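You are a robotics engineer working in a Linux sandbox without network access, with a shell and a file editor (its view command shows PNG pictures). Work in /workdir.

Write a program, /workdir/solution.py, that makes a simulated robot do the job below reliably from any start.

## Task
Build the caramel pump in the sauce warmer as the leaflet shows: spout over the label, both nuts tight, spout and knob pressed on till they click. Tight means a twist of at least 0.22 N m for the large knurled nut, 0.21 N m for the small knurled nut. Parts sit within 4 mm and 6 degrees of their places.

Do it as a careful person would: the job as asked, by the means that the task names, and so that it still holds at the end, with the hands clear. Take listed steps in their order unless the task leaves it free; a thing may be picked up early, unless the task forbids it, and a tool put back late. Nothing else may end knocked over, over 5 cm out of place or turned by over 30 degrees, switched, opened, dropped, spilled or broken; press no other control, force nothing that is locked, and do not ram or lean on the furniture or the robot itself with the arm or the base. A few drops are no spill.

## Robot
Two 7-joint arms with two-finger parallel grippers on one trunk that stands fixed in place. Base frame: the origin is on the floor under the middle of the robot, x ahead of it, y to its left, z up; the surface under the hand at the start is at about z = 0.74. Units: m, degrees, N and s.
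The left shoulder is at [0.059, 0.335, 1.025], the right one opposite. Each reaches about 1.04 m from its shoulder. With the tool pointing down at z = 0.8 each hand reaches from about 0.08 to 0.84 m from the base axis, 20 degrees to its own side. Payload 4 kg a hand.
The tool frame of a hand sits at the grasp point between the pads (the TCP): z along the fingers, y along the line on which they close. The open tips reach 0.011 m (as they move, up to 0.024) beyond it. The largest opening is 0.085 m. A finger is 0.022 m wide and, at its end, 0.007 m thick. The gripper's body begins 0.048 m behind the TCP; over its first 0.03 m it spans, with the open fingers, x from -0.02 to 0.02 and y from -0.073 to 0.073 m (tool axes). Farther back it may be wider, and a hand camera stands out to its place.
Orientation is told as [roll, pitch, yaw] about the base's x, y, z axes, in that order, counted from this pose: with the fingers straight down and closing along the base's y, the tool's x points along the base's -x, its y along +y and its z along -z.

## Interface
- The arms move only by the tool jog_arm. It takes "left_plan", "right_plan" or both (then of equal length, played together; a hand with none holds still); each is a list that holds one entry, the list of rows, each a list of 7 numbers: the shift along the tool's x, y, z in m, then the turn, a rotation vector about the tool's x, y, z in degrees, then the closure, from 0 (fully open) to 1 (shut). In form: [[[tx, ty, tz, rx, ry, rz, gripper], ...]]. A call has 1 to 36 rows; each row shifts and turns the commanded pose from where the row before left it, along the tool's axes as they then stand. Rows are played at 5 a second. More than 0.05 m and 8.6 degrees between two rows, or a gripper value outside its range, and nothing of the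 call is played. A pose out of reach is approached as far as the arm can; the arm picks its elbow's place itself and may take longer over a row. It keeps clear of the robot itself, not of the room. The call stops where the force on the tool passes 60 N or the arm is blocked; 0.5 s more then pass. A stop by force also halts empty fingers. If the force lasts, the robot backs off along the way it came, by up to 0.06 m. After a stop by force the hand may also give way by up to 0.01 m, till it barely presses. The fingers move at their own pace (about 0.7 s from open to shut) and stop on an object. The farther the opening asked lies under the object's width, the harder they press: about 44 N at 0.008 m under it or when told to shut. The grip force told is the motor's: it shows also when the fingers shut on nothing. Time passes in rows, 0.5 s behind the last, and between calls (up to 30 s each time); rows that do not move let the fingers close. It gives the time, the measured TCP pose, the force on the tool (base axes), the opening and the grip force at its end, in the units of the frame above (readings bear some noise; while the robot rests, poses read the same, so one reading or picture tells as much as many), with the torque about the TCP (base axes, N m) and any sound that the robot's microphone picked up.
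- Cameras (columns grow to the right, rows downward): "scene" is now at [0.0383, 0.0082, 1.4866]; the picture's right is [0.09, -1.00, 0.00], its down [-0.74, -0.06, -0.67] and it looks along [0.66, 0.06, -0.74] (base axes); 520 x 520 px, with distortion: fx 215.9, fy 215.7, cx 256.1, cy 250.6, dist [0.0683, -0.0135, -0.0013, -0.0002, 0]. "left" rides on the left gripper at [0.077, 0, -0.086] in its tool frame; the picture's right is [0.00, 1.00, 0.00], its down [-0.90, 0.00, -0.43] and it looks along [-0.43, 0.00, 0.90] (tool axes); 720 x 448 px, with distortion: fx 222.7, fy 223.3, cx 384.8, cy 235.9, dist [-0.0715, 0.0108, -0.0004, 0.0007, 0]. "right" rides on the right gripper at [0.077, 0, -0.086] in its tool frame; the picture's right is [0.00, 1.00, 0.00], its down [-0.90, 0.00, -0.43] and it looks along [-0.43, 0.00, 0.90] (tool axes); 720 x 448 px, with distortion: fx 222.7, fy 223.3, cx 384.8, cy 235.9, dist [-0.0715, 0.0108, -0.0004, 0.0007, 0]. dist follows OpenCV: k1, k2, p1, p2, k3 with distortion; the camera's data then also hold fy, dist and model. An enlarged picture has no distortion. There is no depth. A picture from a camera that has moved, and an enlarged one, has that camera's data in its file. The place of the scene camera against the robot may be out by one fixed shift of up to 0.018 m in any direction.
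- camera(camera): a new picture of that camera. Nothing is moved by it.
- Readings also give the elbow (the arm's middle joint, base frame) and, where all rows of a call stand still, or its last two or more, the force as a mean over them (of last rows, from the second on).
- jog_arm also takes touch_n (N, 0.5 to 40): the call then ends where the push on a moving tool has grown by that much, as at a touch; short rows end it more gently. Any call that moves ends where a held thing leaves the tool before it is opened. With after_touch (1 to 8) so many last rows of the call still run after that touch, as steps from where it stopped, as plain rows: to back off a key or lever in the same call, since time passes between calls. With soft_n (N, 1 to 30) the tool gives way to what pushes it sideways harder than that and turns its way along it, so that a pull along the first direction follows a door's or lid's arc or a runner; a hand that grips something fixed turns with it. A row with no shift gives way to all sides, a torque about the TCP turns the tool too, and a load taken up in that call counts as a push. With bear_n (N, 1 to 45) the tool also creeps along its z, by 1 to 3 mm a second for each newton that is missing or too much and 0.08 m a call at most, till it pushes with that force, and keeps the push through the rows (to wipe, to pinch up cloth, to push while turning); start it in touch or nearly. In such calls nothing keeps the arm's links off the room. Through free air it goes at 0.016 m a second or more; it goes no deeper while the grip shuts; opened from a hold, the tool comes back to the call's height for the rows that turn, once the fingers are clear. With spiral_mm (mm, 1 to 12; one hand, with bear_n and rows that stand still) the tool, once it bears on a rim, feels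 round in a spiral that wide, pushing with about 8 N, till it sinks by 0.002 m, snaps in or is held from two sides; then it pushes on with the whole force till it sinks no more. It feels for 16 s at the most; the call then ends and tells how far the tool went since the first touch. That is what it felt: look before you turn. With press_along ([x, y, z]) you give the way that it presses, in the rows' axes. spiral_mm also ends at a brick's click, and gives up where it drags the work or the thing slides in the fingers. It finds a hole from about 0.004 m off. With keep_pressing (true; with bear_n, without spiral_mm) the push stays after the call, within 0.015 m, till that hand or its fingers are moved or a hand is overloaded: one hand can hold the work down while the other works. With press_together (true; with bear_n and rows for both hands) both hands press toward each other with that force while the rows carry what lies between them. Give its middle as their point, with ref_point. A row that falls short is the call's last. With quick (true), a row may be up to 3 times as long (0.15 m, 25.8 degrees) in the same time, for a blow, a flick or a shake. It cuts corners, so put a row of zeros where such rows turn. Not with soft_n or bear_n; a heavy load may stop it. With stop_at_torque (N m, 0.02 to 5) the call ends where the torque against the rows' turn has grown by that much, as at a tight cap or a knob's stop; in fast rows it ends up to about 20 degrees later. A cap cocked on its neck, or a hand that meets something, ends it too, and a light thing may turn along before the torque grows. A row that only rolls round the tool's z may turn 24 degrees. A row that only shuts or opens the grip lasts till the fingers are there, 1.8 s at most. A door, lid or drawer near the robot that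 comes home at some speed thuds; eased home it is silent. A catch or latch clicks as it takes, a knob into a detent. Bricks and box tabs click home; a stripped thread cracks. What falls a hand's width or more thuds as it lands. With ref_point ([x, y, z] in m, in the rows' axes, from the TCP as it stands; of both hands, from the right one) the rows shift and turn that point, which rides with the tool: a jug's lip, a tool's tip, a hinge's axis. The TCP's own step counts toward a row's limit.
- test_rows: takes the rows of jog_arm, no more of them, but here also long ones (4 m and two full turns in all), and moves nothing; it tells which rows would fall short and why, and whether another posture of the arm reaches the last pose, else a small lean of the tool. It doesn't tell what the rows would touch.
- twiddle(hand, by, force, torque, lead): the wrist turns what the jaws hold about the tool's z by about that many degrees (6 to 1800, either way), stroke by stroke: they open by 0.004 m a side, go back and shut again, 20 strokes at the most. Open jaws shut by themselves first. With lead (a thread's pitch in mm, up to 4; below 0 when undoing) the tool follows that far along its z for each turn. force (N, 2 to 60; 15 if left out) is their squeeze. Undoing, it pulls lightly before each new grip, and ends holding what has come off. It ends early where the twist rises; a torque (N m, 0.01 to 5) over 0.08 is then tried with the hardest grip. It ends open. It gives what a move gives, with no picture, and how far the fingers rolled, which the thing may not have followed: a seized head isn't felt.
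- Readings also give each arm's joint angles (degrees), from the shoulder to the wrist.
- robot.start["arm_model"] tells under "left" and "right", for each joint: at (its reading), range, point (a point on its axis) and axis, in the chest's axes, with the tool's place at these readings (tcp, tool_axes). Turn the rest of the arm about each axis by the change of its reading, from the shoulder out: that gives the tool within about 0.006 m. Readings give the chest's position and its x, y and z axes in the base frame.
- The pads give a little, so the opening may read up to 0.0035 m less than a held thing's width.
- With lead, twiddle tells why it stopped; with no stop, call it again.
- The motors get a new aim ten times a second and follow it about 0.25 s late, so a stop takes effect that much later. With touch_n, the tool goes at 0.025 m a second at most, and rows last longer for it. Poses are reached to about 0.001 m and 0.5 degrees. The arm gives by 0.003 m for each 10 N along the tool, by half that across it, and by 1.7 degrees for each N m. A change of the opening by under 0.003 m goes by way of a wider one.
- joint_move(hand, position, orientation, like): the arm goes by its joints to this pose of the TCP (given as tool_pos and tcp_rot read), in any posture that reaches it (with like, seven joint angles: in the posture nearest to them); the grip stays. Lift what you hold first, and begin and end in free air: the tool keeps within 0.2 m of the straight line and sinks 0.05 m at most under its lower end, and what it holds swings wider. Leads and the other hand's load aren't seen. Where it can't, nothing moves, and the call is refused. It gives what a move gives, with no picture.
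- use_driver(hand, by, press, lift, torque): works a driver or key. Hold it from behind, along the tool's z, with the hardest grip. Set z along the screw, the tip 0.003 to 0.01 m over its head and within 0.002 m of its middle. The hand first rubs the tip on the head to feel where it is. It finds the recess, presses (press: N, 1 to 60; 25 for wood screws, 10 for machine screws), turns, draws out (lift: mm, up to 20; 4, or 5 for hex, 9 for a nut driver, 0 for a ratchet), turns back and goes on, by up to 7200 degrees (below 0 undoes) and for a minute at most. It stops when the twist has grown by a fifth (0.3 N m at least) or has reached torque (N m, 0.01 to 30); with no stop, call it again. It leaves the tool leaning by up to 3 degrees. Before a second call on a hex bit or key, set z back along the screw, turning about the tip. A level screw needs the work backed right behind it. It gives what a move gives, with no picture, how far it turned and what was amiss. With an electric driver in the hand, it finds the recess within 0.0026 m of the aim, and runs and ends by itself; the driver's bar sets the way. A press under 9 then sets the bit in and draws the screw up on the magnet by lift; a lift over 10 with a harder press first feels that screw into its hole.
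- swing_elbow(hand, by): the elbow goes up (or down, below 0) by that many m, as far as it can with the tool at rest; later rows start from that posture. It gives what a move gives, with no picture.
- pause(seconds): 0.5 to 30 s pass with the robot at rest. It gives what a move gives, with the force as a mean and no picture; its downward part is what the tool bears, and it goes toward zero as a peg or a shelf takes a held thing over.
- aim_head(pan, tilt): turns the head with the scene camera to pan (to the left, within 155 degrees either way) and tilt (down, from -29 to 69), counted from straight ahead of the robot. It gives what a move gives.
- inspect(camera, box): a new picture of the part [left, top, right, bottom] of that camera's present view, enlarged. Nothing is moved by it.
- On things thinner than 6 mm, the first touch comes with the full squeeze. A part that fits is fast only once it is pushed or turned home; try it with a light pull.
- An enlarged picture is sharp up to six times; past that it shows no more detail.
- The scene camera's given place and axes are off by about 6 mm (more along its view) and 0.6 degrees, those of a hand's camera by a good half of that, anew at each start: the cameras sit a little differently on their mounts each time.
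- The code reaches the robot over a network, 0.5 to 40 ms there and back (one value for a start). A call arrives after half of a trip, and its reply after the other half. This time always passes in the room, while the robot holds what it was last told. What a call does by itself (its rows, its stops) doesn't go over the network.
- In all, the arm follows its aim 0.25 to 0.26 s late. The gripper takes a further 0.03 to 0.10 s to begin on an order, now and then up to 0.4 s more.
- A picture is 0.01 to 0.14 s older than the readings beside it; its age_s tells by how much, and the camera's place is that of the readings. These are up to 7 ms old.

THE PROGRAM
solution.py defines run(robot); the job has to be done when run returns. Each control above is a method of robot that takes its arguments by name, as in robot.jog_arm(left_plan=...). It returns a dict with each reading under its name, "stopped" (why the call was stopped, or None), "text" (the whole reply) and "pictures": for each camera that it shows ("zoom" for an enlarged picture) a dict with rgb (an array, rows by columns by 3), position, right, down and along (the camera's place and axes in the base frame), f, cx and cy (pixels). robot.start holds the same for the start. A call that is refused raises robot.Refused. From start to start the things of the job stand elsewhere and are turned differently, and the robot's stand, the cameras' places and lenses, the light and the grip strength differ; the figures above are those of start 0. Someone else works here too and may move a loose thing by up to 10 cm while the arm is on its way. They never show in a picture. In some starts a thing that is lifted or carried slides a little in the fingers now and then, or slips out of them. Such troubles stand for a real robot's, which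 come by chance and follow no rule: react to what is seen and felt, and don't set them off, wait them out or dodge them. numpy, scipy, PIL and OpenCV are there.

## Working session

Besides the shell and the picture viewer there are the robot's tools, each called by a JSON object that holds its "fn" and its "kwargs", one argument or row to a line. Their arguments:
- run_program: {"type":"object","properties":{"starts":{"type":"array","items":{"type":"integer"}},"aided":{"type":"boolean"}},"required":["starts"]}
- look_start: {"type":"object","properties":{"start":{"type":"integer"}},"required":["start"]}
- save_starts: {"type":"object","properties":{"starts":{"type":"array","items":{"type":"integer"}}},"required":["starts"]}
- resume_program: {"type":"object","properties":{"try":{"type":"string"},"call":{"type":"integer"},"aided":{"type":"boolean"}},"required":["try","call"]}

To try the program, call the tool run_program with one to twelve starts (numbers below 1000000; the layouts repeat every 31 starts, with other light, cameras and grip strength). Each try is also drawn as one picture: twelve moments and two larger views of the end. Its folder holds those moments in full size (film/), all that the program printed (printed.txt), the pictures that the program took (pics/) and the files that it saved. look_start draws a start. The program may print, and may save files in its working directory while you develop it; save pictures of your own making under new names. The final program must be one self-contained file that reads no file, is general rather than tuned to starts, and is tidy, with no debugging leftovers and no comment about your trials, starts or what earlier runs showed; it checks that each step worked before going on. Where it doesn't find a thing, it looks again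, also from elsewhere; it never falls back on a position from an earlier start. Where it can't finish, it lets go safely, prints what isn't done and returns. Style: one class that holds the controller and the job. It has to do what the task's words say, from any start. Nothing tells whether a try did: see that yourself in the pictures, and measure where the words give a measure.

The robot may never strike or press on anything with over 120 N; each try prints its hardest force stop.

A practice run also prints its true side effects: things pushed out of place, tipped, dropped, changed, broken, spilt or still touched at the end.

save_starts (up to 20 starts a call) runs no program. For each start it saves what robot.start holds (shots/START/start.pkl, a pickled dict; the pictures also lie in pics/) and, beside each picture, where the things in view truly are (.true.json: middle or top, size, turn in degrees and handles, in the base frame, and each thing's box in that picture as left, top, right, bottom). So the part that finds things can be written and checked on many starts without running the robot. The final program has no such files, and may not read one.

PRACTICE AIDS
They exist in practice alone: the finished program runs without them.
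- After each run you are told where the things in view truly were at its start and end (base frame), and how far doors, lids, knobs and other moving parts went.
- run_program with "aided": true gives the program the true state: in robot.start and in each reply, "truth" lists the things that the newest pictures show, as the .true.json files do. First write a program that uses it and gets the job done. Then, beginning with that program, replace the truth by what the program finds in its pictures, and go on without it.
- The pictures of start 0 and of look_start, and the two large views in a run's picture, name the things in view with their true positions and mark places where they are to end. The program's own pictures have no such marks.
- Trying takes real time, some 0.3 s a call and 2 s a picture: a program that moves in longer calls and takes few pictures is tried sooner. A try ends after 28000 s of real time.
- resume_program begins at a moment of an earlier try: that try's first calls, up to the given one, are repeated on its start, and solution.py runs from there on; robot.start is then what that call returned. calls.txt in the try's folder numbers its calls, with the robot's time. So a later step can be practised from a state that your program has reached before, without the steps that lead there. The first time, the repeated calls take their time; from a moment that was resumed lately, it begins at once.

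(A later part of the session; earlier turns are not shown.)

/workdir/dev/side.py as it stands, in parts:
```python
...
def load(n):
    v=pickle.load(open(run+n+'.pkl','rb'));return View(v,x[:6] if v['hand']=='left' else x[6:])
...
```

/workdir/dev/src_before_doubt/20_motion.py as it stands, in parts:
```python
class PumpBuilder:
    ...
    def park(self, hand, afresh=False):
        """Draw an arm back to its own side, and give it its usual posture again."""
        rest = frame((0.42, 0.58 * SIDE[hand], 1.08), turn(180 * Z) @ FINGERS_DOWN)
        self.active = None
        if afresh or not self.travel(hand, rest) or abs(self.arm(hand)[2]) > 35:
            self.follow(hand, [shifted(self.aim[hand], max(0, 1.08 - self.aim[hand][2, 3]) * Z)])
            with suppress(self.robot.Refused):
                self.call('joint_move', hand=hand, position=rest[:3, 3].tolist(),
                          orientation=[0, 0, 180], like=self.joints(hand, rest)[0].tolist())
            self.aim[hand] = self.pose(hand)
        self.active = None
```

{"fn": "run_program", "kwargs": {
  "starts": [278,279,280,281,282,283,284,285,286,287]
}}

```text
start 278: the program ran to its end; ended at 983 s after 431 calls; force stops 0; side effects: none; picture: runs/036_start278/film.png
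truly, at the start (base frame, m): sauce well middle [0.536, 0.11, 0.787], turned 9.0 degrees; pump body middle [0.59, 0.244, 0.796], turned 87.0 degrees; large valve ball middle [0.492, -0.024, 0.749], turned 21.0 degrees; small valve ball middle [0.537, -0.167, 0.746], turned 74.0 degrees; pump spring middle [0.394, -0.4, 0.752], turned -59.0 degrees; pump plunger middle [0.919, -0.241, 0.784], turned -30.0 degrees; pump cover middle [0.559, 0.346, 0.745], turned -121.0 degrees; portion collar middle [0.753, -0.369, 0.746], turned 2.0 degrees; portion collar middle [0.659, -0.157, 0.746], turned -178.0 degrees; large knurled nut middle [0.653, 0.054, 0.749], turned -149.0 degrees; small knurled nut middle [0.551, -0.471, 0.749], turned 167.0 degrees; pump spout middle [0.801, -0.245, 0.749], turned -28.0 degrees; brown pump knob middle [0.768, -0.115, 0.752], turned 63.0 degrees; drying board middle [0.406, -0.288, 0.753], turned -62.0 degrees; leaflet middle [0.83, 0.151, 0.873], turned -89.0 degrees
truly, at the end (base frame, m): sauce well middle [0.611, -0.06, 0.799], turned 89.0 degrees; pump body middle [0.611, -0.06, 0.812], turned -91.0 degrees; large valve ball middle [0.64, -0.061, 0.775], turned 83.0 degrees; pump spring middle [0.639, -0.06, 0.813], turned 14.0 degrees; pump plunger middle [0.639, -0.061, 0.885], turned 13.0 degrees; pump cover middle [0.611, -0.06, 0.852], turned -91.0 degrees; portion collar middle [0.64, -0.061, 0.893], turned 50.0 degrees; portion collar middle [0.64, -0.061, 0.881], turned -47.0 degrees; large knurled nut middle [0.639, -0.061, 0.866], turned 153.0 degrees; small knurled nut middle [0.575, -0.059, 0.866], turned 167.0 degrees; pump spout middle [0.536, -0.059, 0.888], turned -90.0 degrees; brown pump knob middle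 [0.639, -0.061, 0.93], turned -11.0 degrees; red tape gun middle [0.418, 0.894, 0.769], turned -70.0 degrees; drying board middle [0.406, -0.288, 0.753], turned -62.0 degrees
The pump is built.

start 279: the program ran to its end; ended at 950 s after 438 calls; force stops 0; side effects: none; picture: runs/036_start279/film.png
truly, at the start (base frame, m): sauce well middle [0.406, 0.068, 0.787], turned -169.0 degrees; pump body middle [0.546, 0.436, 0.796], turned -117.0 degrees; large valve ball middle [0.453, -0.092, 0.749], turned 60.0 degrees; small valve ball middle [0.747, -0.206, 0.746], turned -148.0 degrees; pump spring middle [0.391, -0.178, 0.767], turned -170.0 degrees; pump plunger middle [0.642, -0.25, 0.784], turned 129.0 degrees; pump cover middle [0.564, 0.218, 0.745], turned -97.0 degrees; portion collar middle [0.739, -0.046, 0.746], turned -73.0 degrees; portion collar middle [0.591, -0.137, 0.746], turned -7.0 degrees; large knurled nut middle [0.859, -0.206, 0.749], turned -64.0 degrees; small knurled nut middle [0.661, -0.106, 0.749], turned -123.0 degrees; pump spout middle [0.683, -0.363, 0.749], turned 128.0 degrees; brown pump knob middle [0.818, -0.102, 0.752], turned 34.0 degrees; drying board middle [0.525, -0.225, 0.753], turned -90.0 degrees
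truly, at the end (base frame, m): sauce well middle [0.61, 0.039, 0.799], turned 90.0 degrees; pump body middle [0.611, 0.039, 0.812], turned -89.0 degrees; large valve ball middle [0.639, 0.039, 0.775], turned -2.0 degrees; pump spring middle [0.639, 0.04, 0.813], turned 95.0 degrees; pump plunger middle [0.639, 0.04, 0.885], turned 142.0 degrees; pump cover middle [0.612, 0.039, 0.852], turned -89.0 degrees; portion collar middle [0.639, 0.04, 0.893], turned -100.0 degrees; portion collar middle [0.639, 0.04, 0.881], turned 14.0 degrees; large knurled nut middle [0.639, 0.04, 0.866], turned -63.0 degrees; small knurled nut middle [0.575, 0.039, 0.866], turned -172.0 degrees; pump spout middle [0.535, 0.039, 0.888], turned -90.0 degrees; brown pump knob middle [0.639, 0.04, 0.93], turned 47.0 degrees
The pump is built.

start 280: the program ran to its end; ended at 987 s after 472 calls; force stops 0; side effects: none; picture: runs/036_start280/film.png
truly, at the start (base frame, m): sauce well middle [0.628, 0.077, 0.787], turned 40.0 degrees; pump body middle [0.461, 0.019, 0.796], turned -120.0 degrees; large valve ball middle [0.636, -0.193, 0.749], turned 92.0 degrees; small valve ball middle [0.428, -0.507, 0.758], turned -26.0 degrees; pump spring middle [0.764, -0.314, 0.767], turned 29.0 degrees; pump plunger middle [0.445, -0.422, 0.784], turned 119.0 degrees; pump cover middle [0.567, 0.297, 0.745], turned 92.0 degrees; portion collar middle [0.84, -0.226, 0.746], turned -125.0 degrees; portion collar middle [0.418, -0.511, 0.746], turned -50.0 degrees; large knurled nut middle [0.905, -0.277, 0.749], turned -27.0 degrees; small knurled nut middle [0.685, -0.455, 0.749], turned 4.0 degrees; pump spout middle [0.698, -0.357, 0.749], turned -176.0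 degrees; brown pump knob middle [0.408, -0.234, 0.752], turned -144.0 degrees; drying board middle [0.575, -0.375, 0.753], turned -90.0 degrees
truly, at the end (base frame, m): sauce well middle [0.66, -0.11, 0.799], turned 89.0 degrees; pump body middle [0.66, -0.11, 0.812], turned -91.0 degrees; small valve ball middle [0.624, -0.11, 0.772], turned 17.0 degrees; pump spring middle [0.688, -0.111, 0.813], turned 34.0 degrees; pump plunger middle [0.688, -0.11, 0.885], turned 89.0 degrees; pump cover middle [0.661, -0.11, 0.852], turned -91.0 degrees; portion collar middle [0.688, -0.11, 0.881], turned -147.0 degrees; portion collar middle [0.688, -0.11, 0.893], turned 32.0 degrees; large knurled nut middle [0.688, -0.11, 0.866], turned 3.0 degrees; small knurled nut middle [0.624, -0.109, 0.866], turned 18.0 degrees; pump spout middle [0.584, -0.109, 0.888], turned -90.0 degrees; brown pump knob middle [0.688, -0.11, 0.93], turned 112.0 degrees; red tape gun middle [0.467, 0.845, 0.769], turned -70.0 degrees; drying board middle [0.575, -0.375, 0.753], turned -90.0 degrees
The pump is built.

start 281: the program ran to its end; ended at 1035 s after 487 calls; force stops 0; side effects: none; picture: runs/036_start281/film.png
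truly, at the start (base frame, m): sauce well middle [0.42, 0.041, 0.787], turned -160.0 degrees; pump body middle [0.668, 0.282, 0.796], turned -100.0 degrees; large valve ball middle [0.684, -0.004, 0.761], turned -148.0 degrees; small valve ball middle [0.486, -0.294, 0.746], turned -124.0 degrees; pump spring middle [0.827, -0.3, 0.767], turned -86.0 degrees; pump plunger middle [0.878, -0.189, 0.784], turned -124.0 degrees; pump cover middle [0.545, 0.408, 0.745], turned -144.0 degrees; portion collar middle [0.684, -0.44, 0.746], turned -35.0 degrees; portion collar middle [0.685, -0.227, 0.746], turned 12.0 degrees; large knurled nut middle [0.733, 0.198, 0.749], turned 53.0 degrees; small knurled nut middle [0.743, 0.111, 0.749], turned -67.0 degrees; pump spout middle [0.437, -0.139, 0.749], turned -156.0 degrees; brown pump knob middle [0.68, -0.365, 0.752], turned 16.0 degrees; drying board middle [0.575, -0.275, 0.753], turned -90.0 degrees
truly, at the end (base frame, m): sauce well middle [0.661, -0.011, 0.799], turned 90.0 degrees; pump body middle [0.662, -0.011, 0.812], turned -89.0 degrees; large valve ball middle [0.69, -0.011, 0.775], turned 168.0 degrees; small valve ball middle [0.625, -0.012, 0.772], turned -85.0 degrees; pump spring middle [0.689, -0.01, 0.813], turned -47.0 degrees; pump plunger middle [0.69, -0.01, 0.885], turned -109.0 degrees; pump cover middle [0.662, -0.011, 0.852], turned -89.0 degrees; portion collar middle [0.69, -0.011, 0.893], turned -8.0 degrees; portion collar middle [0.69, -0.011, 0.881], turned 15.0 degrees; large knurled nut middle [0.69, -0.011, 0.866], turned 145.0 degrees; small knurled nut middle [0.626, -0.011, 0.866], turned -46.0 degrees; pump spout middle [0.586, -0.012, 0.888], turned -89.0 degrees; brown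 pump knob middle [0.69, -0.01, 0.93], turned 51.0 degrees
The large nut is no longer seen where it was.
The large nut slipped out of the fingers.
The pump is built.

start 282: the program ran to its end; ended at 998 s after 457 calls; force stops 0; side effects: none; picture: runs/036_start282/film.png
truly, at the start (base frame, m): sauce well middle [0.497, 0.122, 0.787], turned -93.0 degrees; pump body middle [0.633, 0.243, 0.796], turned 88.0 degrees; large valve ball middle [0.555, -0.391, 0.757], turned -136.0 degrees; pump spring middle [0.636, -0.092, 0.767], turned 156.0 degrees; pump plunger middle [0.667, -0.172, 0.784], turned -77.0 degrees; pump cover middle [0.51, 0.445, 0.745], turned 16.0 degrees; portion collar middle [0.674, -0.268, 0.746], turned 56.0 degrees; portion collar middle [0.71, -0.423, 0.746], turned -125.0 degrees; large knurled nut middle [0.8, -0.1, 0.749], turned 132.0 degrees; small knurled nut middle [0.409, 0.013, 0.749], turned 22.0 degrees; pump spout middle [0.425, -0.109, 0.749], turned -173.0 degrees; brown pump knob middle [0.76, -0.301, 0.752], turned 81.0 degrees; drying board middle [0.565, -0.315, 0.753], turned -99.0 degrees
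truly, at the end (base frame, m): sauce well middle [0.61, -0.01, 0.799], turned -91.0 degrees; pump body middle [0.611, -0.01, 0.812], turned -90.0 degrees; large valve ball middle [0.638, -0.009, 0.775], turned -171.0 degrees; pump spring middle [0.639, -0.01, 0.813], turned 109.0 degrees; pump plunger middle [0.639, -0.01, 0.885], turned -62.0 degrees; pump cover middle [0.611, -0.01, 0.852], turned -90.0 degrees; portion collar middle [0.639, -0.01, 0.881], turned 90.0 degrees; portion collar middle [0.639, -0.01, 0.893], turned -80.0 degrees; large knurled nut middle [0.639, -0.01, 0.866], turned 144.0 degrees; small knurled nut middle [0.575, -0.01, 0.866], turned 55.0 degrees; pump spout middle [0.535, -0.01, 0.888], turned -90.0 degrees; brown pump knob middle [0.639, -0.01, 0.93], turned 102.0 degrees; drying board middle [0.565, -0.315, 0.753], turned -99.0 degrees
The large nut is no longer seen where it was.
The pump is built.

start 283: the program ran to its end; ended at 991 s after 471 calls; force stops 0; side effects: none; picture: runs/036_start283/film.png
truly, at the start (base frame, m): sauce well middle [0.447, -0.013, 0.787], turned -9.0 degrees; pump body middle [0.506, 0.111, 0.796], turned -79.0 degrees; large valve ball middle [0.409, -0.277, 0.757], turned -177.0 degrees; small valve ball middle [0.479, -0.12, 0.746], turned -107.0 degrees; pump spring middle [0.741, -0.271, 0.767], turned -130.0 degrees; pump plunger middle [0.637, -0.236, 0.784], turned -88.0 degrees; pump cover middle [0.618, 0.33, 0.745], turned -179.0 degrees; portion collar middle [0.77, -0.212, 0.746], turned 17.0 degrees; portion collar middle [0.658, -0.14, 0.746], turned -24.0 degrees; large knurled nut middle [0.787, -0.457, 0.749], turned 168.0 degrees; small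 knurled nut middle [0.578, -0.244, 0.749], turned -22.0 degrees; pump spout middle [0.581, -0.443, 0.749], turned 10.0 degrees; brown pump knob middle [0.701, -0.328, 0.752], turned 14.0 degrees; drying board middle [0.429, -0.297, 0.753], turned -92.0 degrees
truly, at the end (base frame, m): sauce well middle [0.611, -0.06, 0.799], turned -91.0 degrees; pump body middle [0.611, -0.06, 0.812], turned -91.0 degrees; large valve ball middle [0.639, -0.061, 0.775], turned -55.0 degrees; pump spring middle [0.638, -0.06, 0.813], turned -128.0 degrees; pump plunger middle [0.638, -0.06, 0.885], turned -72.0 degrees; pump cover middle [0.611, -0.06, 0.852], turned -90.0 degrees; portion collar middle [0.639, -0.06, 0.881], turned 31.0 degrees; portion collar middle [0.639, -0.06, 0.893], turned 12.0 degrees; large knurled nut middle [0.639, -0.06, 0.866], turned -167.0 degrees; small knurled nut middle [0.575, -0.06, 0.866], turned -23.0 degrees; pump spout middle [0.535, -0.06, 0.888], turned -90.0 degrees; brown pump knob middle [0.638, -0.06, 0.93], turned 50.0 degrees; red tape gun middle [0.417, 0.895, 0.769], turned -70.0 degrees; drying board middle [0.429, -0.297, 0.753], turned -92.0 degrees
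The large nut did not go in.
The pump is built.

start 284: the program ran to its end; ended at 1023 s after 477 calls; force stops 0; side effects: none; picture: runs/036_start284/film.png
truly, at the start (base frame, m): sauce well middle [0.517, 0.015, 0.787], turned -49.0 degrees; pump body middle [0.607, 0.19, 0.796], turned 12.0 degrees; large valve ball middle [0.555, -0.141, 0.749], turned 119.0 degrees; small valve ball middle [0.488, -0.471, 0.746], turned 129.0 degrees; pump spring middle [0.676, -0.275, 0.752], turned 89.0 degrees; pump plunger middle [0.473, -0.239, 0.784], turned -148.0 degrees; pump cover middle [0.618, 0.371, 0.745], turned 15.0 degrees; portion collar middle [0.51, -0.191, 0.746], turned 111.0 degrees; portion collar middle [0.845, -0.476, 0.746], turned 146.0 degrees; large knurled nut middle [0.754, -0.194, 0.749], turned -114.0 degrees; small knurled nut middle [0.742, -0.363, 0.749], turned 136.0 degrees; pump spout middle [0.769, -0.326, 0.749], turned 50.0 degrees; brown pump knob middle [0.658, -0.507, 0.752], turned -100.0 degrees; leaflet middle [0.809, 0.24, 0.873], turned -92.0 degrees; drying board middle [0.605, -0.31, 0.753], turned -91.0 degrees
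truly, at the end (base frame, m): sauce well middle [0.66, -0.06, 0.799], turned -91.0 degrees; pump body middle [0.66, -0.06, 0.812], turned -92.0 degrees; large valve ball middle [0.687, -0.06, 0.775], turned 158.0 degrees; small valve ball middle [0.624, -0.058, 0.772], turned 166.0 degrees; pump spring middle [0.687, -0.06, 0.813], turned -76.0 degrees; pump plunger middle [0.688, -0.061, 0.885], turned 179.0 degrees; pump cover middle [0.658, -0.059, 0.852], turned -92.0 degrees; portion collar middle [0.688, -0.061, 0.893], turned 31.0 degrees; portion collar middle [0.688, -0.061, 0.881], turned -178.0 degrees; large knurled nut middle [0.688, -0.061, 0.866], turned -144.0 degrees; small knurled nut middle [0.624, -0.058, 0.866], turned 105.0 degrees; pump spout middle [0.584, -0.058, 0.888], turned -90.0 degrees; brown pump knob middle [0.688, -0.061, 0.93], turned -54.0 degrees; red tape gun middle [0.467, 0.895, 0.769], turned -70.0 degrees
The pump is built.

start 285: the program ran to its end; ended at 963 s after 432 calls; force stops 0; side effects: none; picture: runs/036_start285/film.png
truly, at the start (base frame, m): sauce well middle [0.656, 0.125, 0.787], turned -179.0 degrees; pump body middle [0.541, 0.256, 0.796], turned -71.0 degrees; large valve ball middle [0.742, -0.264, 0.749], turned 91.0 degrees; small valve ball middle [0.616, -0.353, 0.746], turned -19.0 degrees; pump spring middle [0.697, -0.303, 0.767], turned -159.0 degrees; pump plunger middle [0.787, -0.092, 0.784], turned -87.0 degrees; pump cover middle [0.484, 0.411, 0.745], turned 89.0 degrees; portion collar middle [0.764, -0.193, 0.746], turned -16.0 degrees; portion collar middle [0.62, -0.439, 0.746], turned 112.0 degrees; large knurled nut middle [0.663, -0.145, 0.749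], turned -109.0 degrees; small knurled nut middle [0.465, -0.018, 0.749], turned -163.0 degrees; pump spout middle [0.804, -0.353, 0.749], turned -54.0 degrees; brown pump knob middle [0.651, -0.225, 0.752], turned 169.0 degrees; drying board middle [0.525, -0.275, 0.753], turned -90.0 degrees
truly, at the end (base frame, m): sauce well middle [0.611, -0.011, 0.799], turned -90.0 degrees; pump body middle [0.612, -0.01, 0.812], turned -90.0 degrees; large valve ball middle [0.64, -0.01, 0.775], turned 134.0 degrees; small valve ball middle [0.576, -0.01, 0.772], turned 13.0 degrees; pump spring middle [0.64, -0.011, 0.813], turned -124.0 degrees; pump plunger middle [0.64, -0.01, 0.885], turned -70.0 degrees; pump cover middle [0.613, -0.011, 0.852], turned -90.0 degrees; portion collar middle [0.64, -0.01, 0.893], turned 7.0 degrees; portion collar middle [0.64, -0.01, 0.881], turned 137.0 degrees; large knurled nut middle [0.64, -0.01, 0.866], turned -139.0 degrees; small knurled nut middle [0.576, -0.011, 0.866], turned -41.0 degrees; pump spout middle [0.536, -0.011, 0.888], turned -89.0 degrees; brown pump knob middle [0.64, -0.01, 0.93], turned -176.0 degrees
The pump is built.

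start 286: the program ran to its end; ended at 972 s after 445 calls; force stops 0; side effects: none; picture: runs/036_start286/film.png
truly, at the start (base frame, m): sauce well middle [0.45, 0.285, 0.787], turned -45.0 degrees; pump body middle [0.603, 0.191, 0.796], turned 156.0 degrees; large valve ball middle [0.782, -0.336, 0.749], turned -156.0 degrees; small valve ball middle [0.726, -0.14, 0.746], turned -135.0 degrees; pump spring middle [0.624, -0.462, 0.767], turned -155.0 degrees; pump plunger middle [0.874, -0.149, 0.784], turned 131.0 degrees; pump cover middle [0.702, 0.169, 0.745], turned 177.0 degrees; portion collar middle [0.452, 0.01, 0.746], turned 55.0 degrees; portion collar middle [0.622, -0.281, 0.746], turned -80.0 degrees; large knurled nut middle [0.621, -0.154, 0.749], turned 65.0 degrees; small knurled nut middle [0.393, -0.142, 0.749], turned 165.0 degrees; pump spout middle [0.616, -0.366, 0.749], turned 178.0 degrees; brown pump knob middle [0.775, -0.208, 0.752], turned 71.0 degrees; drying board middle [0.525, -0.275, 0.753], turned -90.0 degrees
truly, at the end (base frame, m): sauce well middle [0.61, -0.011, 0.799], turned -90.0 degrees; pump body middle [0.609, -0.011, 0.812], turned -89.0 degrees; large valve ball middle [0.638, -0.011, 0.775], turned 58.0 degrees; pump spring middle [0.638, -0.01, 0.813], turned -120.0 degrees; pump plunger middle [0.638, -0.01, 0.885], turned 163.0 degrees; pump cover middle [0.609, -0.011, 0.852], turned -89.0 degrees; portion collar middle [0.638, -0.01, 0.893], turned -145.0 degrees; portion collar middle [0.638, -0.01, 0.881], turned -56.0 degrees; large knurled nut middle [0.637, -0.01, 0.866], turned 68.0 degrees; small knurled nut middle [0.573, -0.011, 0.866], turned 113.0 degrees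; pump spout middle [0.534, -0.012, 0.888], turned -89.0 degrees; brown pump knob middle [0.638, -0.01, 0.93], turned 85.0 degrees
The pump is built.

start 287: the program ran to its end; ended at 1250 s after 630 calls; force stops 0; side effects: none; picture: runs/036_start287/film.png
truly, at the start (base frame, m): sauce well middle [0.766, 0.148, 0.787], turned -180.0 degrees; pump body middle [0.462, 0.141, 0.796], turned 110.0 degrees; large valve ball middle [0.479, 0.06, 0.749], turned -29.0 degrees; small valve ball middle [0.62, -0.129, 0.746], turned -167.0 degrees; pump spring middle [0.429, -0.381, 0.752], turned -87.0 degrees; pump plunger middle [0.645, -0.207, 0.784], turned 15.0 degrees; pump cover middle [0.617, 0.276, 0.745], turned 52.0 degrees; portion collar middle [0.702, -0.291, 0.746], turned 71.0 degrees; portion collar middle [0.715, -0.172, 0.746], turned 167.0 degrees; large knurled nut middle [0.57, -0.17, 0.749], turned 97.0 degrees; small knurled nut middle [0.879, -0.116, 0.749], turned -73.0 degrees; pump spout middle [0.431, -0.184, 0.752], turned 3.0 degrees; brown pump knob middle [0.662, -0.352, 0.752], turned 55.0 degrees; drying board middle [0.485, -0.275, 0.753], turned -87.0 degrees
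truly, at the end (base frame, m): sauce well middle [0.661, -0.011, 0.799], turned -90.0 degrees; pump body middle [0.661, -0.011, 0.812], turned -89.0 degrees; large valve ball middle [0.689, -0.01, 0.775], turned -96.0 degrees; pump spring middle [0.689, -0.011, 0.813], turned -170.0 degrees; pump plunger middle [0.689, -0.011, 0.885], turned 32.0 degrees; pump cover middle [0.662, -0.011, 0.852], turned -89.0 degrees; portion collar middle [0.689, -0.011, 0.893], turned 88.0 degrees; portion collar middle [0.689, -0.011, 0.881], turned -165.0 degrees; large knurled nut middle [0.689, -0.01, 0.866], turned 113.0 degrees; small knurled nut middle [0.625, -0.011, 0.866], turned -37.0 degrees; pump spout middle [0.585, -0.011, 0.888], turned -90.0 degrees; brown pump knob middle [0.689, -0.011, 0.93], turned 83.0 degrees
The spring slipped out of the fingers.
The spring slipped out of the fingers.
The cover did not go in.
The cover did not go in.
The cover did not go in.
The cover did not go in.
The pump is built.
```

```bash
cd /workdir; ls runs/036_start287; ls runs/036_start287/pics | head -20; ls runs/036_start287/pics | wc -l; head -5 runs/036_start287/calls.txt; grep -n twiddle runs/036_start287/calls.txt
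```

```text
calls.txt
film
film.png
pics
printed.txt
solution.py
000_left.json
000_left.png
000_right.json
000_right.png
000_scene.json
000_scene.png
008_zoom.json
008_zoom.png
011_zoom.json
011_zoom.png
013_zoom.json
013_zoom.png
016_zoom.json
016_zoom.png
018_zoom.json
018_zoom.png
021_zoom.json
021_zoom.png
025_zoom.json
025_zoom.png
212
1 0.8 s jog_arm
2 7.2 s joint_move
3 8.1 s jog_arm
4 14.3 s joint_move
5 16.6 s jog_arm
449:449 823.1 s twiddle
451:451 859.8 s twiddle
499:499 988.8 s twiddle
501:501 1027.2 s twiddle
```

View /workdir/runs/036_start287/film.png

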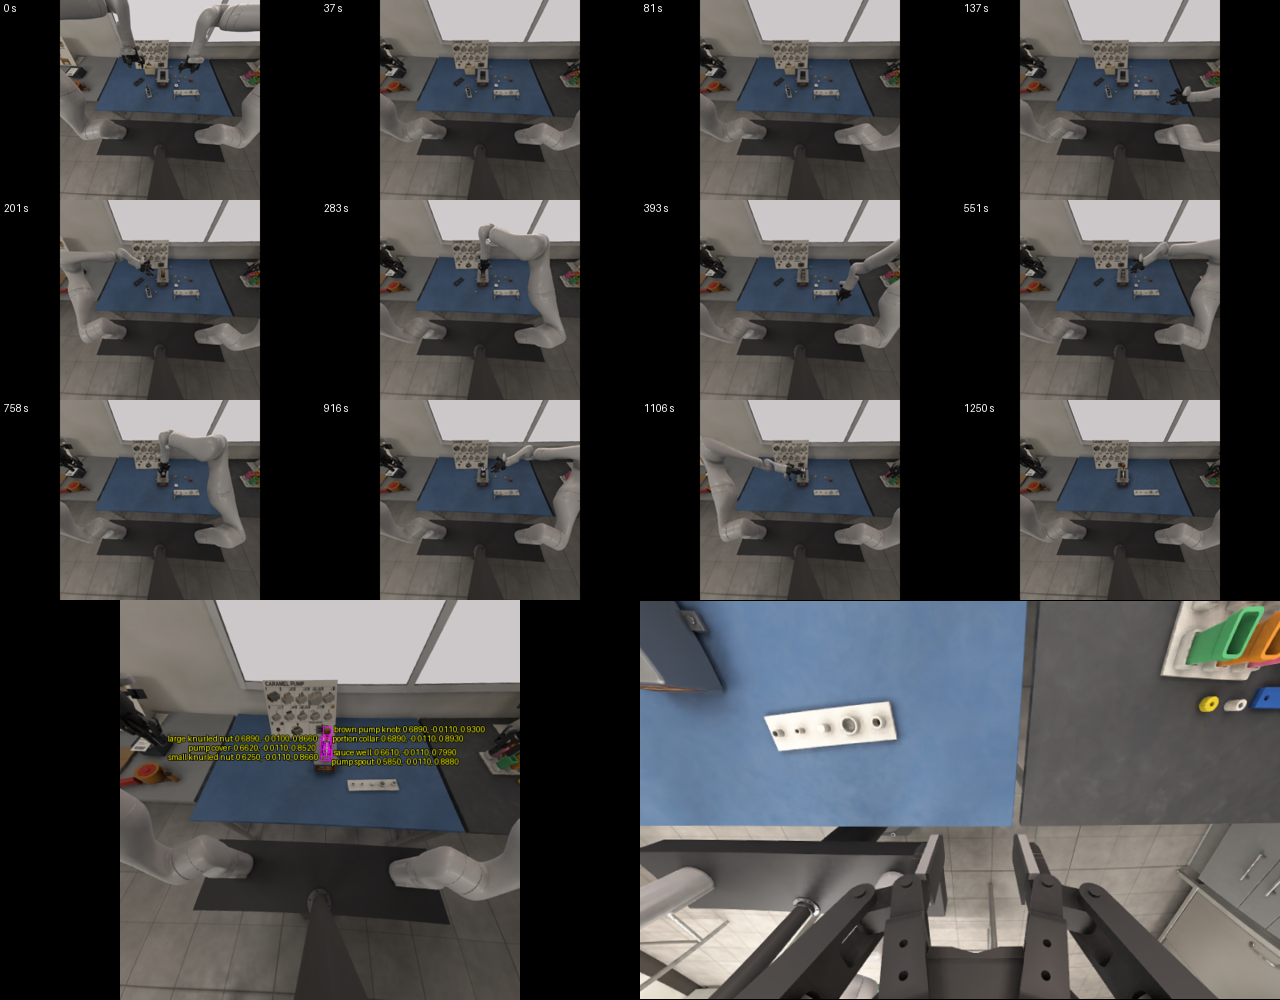

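```bash
cd /workdir; cat runs/036_start287/pics/008_zoom.json; cat > dev/sheet.py <<'E'
import sys,json,glob,numpy as np,cv2
# usage: sheet.py out.png  run:x:y ...
rows=[]
for a in sys.argv[2:]:
    run,x,y=a.split(':');x=float(x);y=float(y)
    P=[]
    for f in sorted(glob.glob(f'runs/{run}/pics/*_zoom.json'),key=lambda f:int(f.split('/')[-1].split('_')[0])):
        j=json.load(open(f));P.append((f[:-4]+'png',j))
    def crop(f,j,p,half):
        R=np.array([j['right'],j['down'],j['along']]);r=R@(np.array(p)-j['position'])
        u,v=j['f']*r[:2]/r[2]+[j['cx'],j['cy']];h=int(half*j['f']/r[2])
        im=cv2.getRectSubPix(cv2.imread(f),(2*h,2*h),(float(u),float(v)));im=cv2.resize(im,(190,190))
        im=(255*(im/255.)**.7).astype(np.uint8)
        cv2.putText(im,run[-3:]+' #'+f.split('/')[-1][:3],(3,14),0,.5,(0,255,255),1);return im
    def down(dx):
        return [(f,j) for f,j in P if np.hypot(j['position'][0]-x-dx,j['position'][1]-y)<.012 and j['position'][2]<1.07]
    s=down(-.036);l=down(.028)
    blank=np.zeros((190,190,3),np.uint8)
    rows.append(np.hstack([crop(*s[0],(x-.036,y,.78),.035) if s else blank,crop(*l[0],(x+.028,y,.785),.04) if l else blank,crop(*P[-1],(x-.01,y,.89),.075)]))
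while len(rows)%2: rows.append(0*rows[0])
cv2.imwrite(sys.argv[1],np.vstack([np.hstack(rows[i:i+2]) for i in range(0,len(rows),2)]))
E
python dev/sheet.py v/s36.png 036_start278:.611:-.06 036_start279:.611:.039 036_start280:.66:-.11 036_start281:.662:-.011 036_start282:.611:-.01 036_start283:.611:-.06 036_start284:.66:-.06 036_start285:.612:-.01 036_start286:.609:-.011 036_start287:.661:-.011
```

```text
{"position": [0.4005, 0.4196, 1.1684], "right": [0.0034, -1.0, -0.0032], "down": [-0.9718, -0.004, 0.2357], "along": [-0.2357, 0.0023, -0.9718], "f": 565.4, "cx": 355.9, "cy": 381.8, "age_s": 0.042}
```

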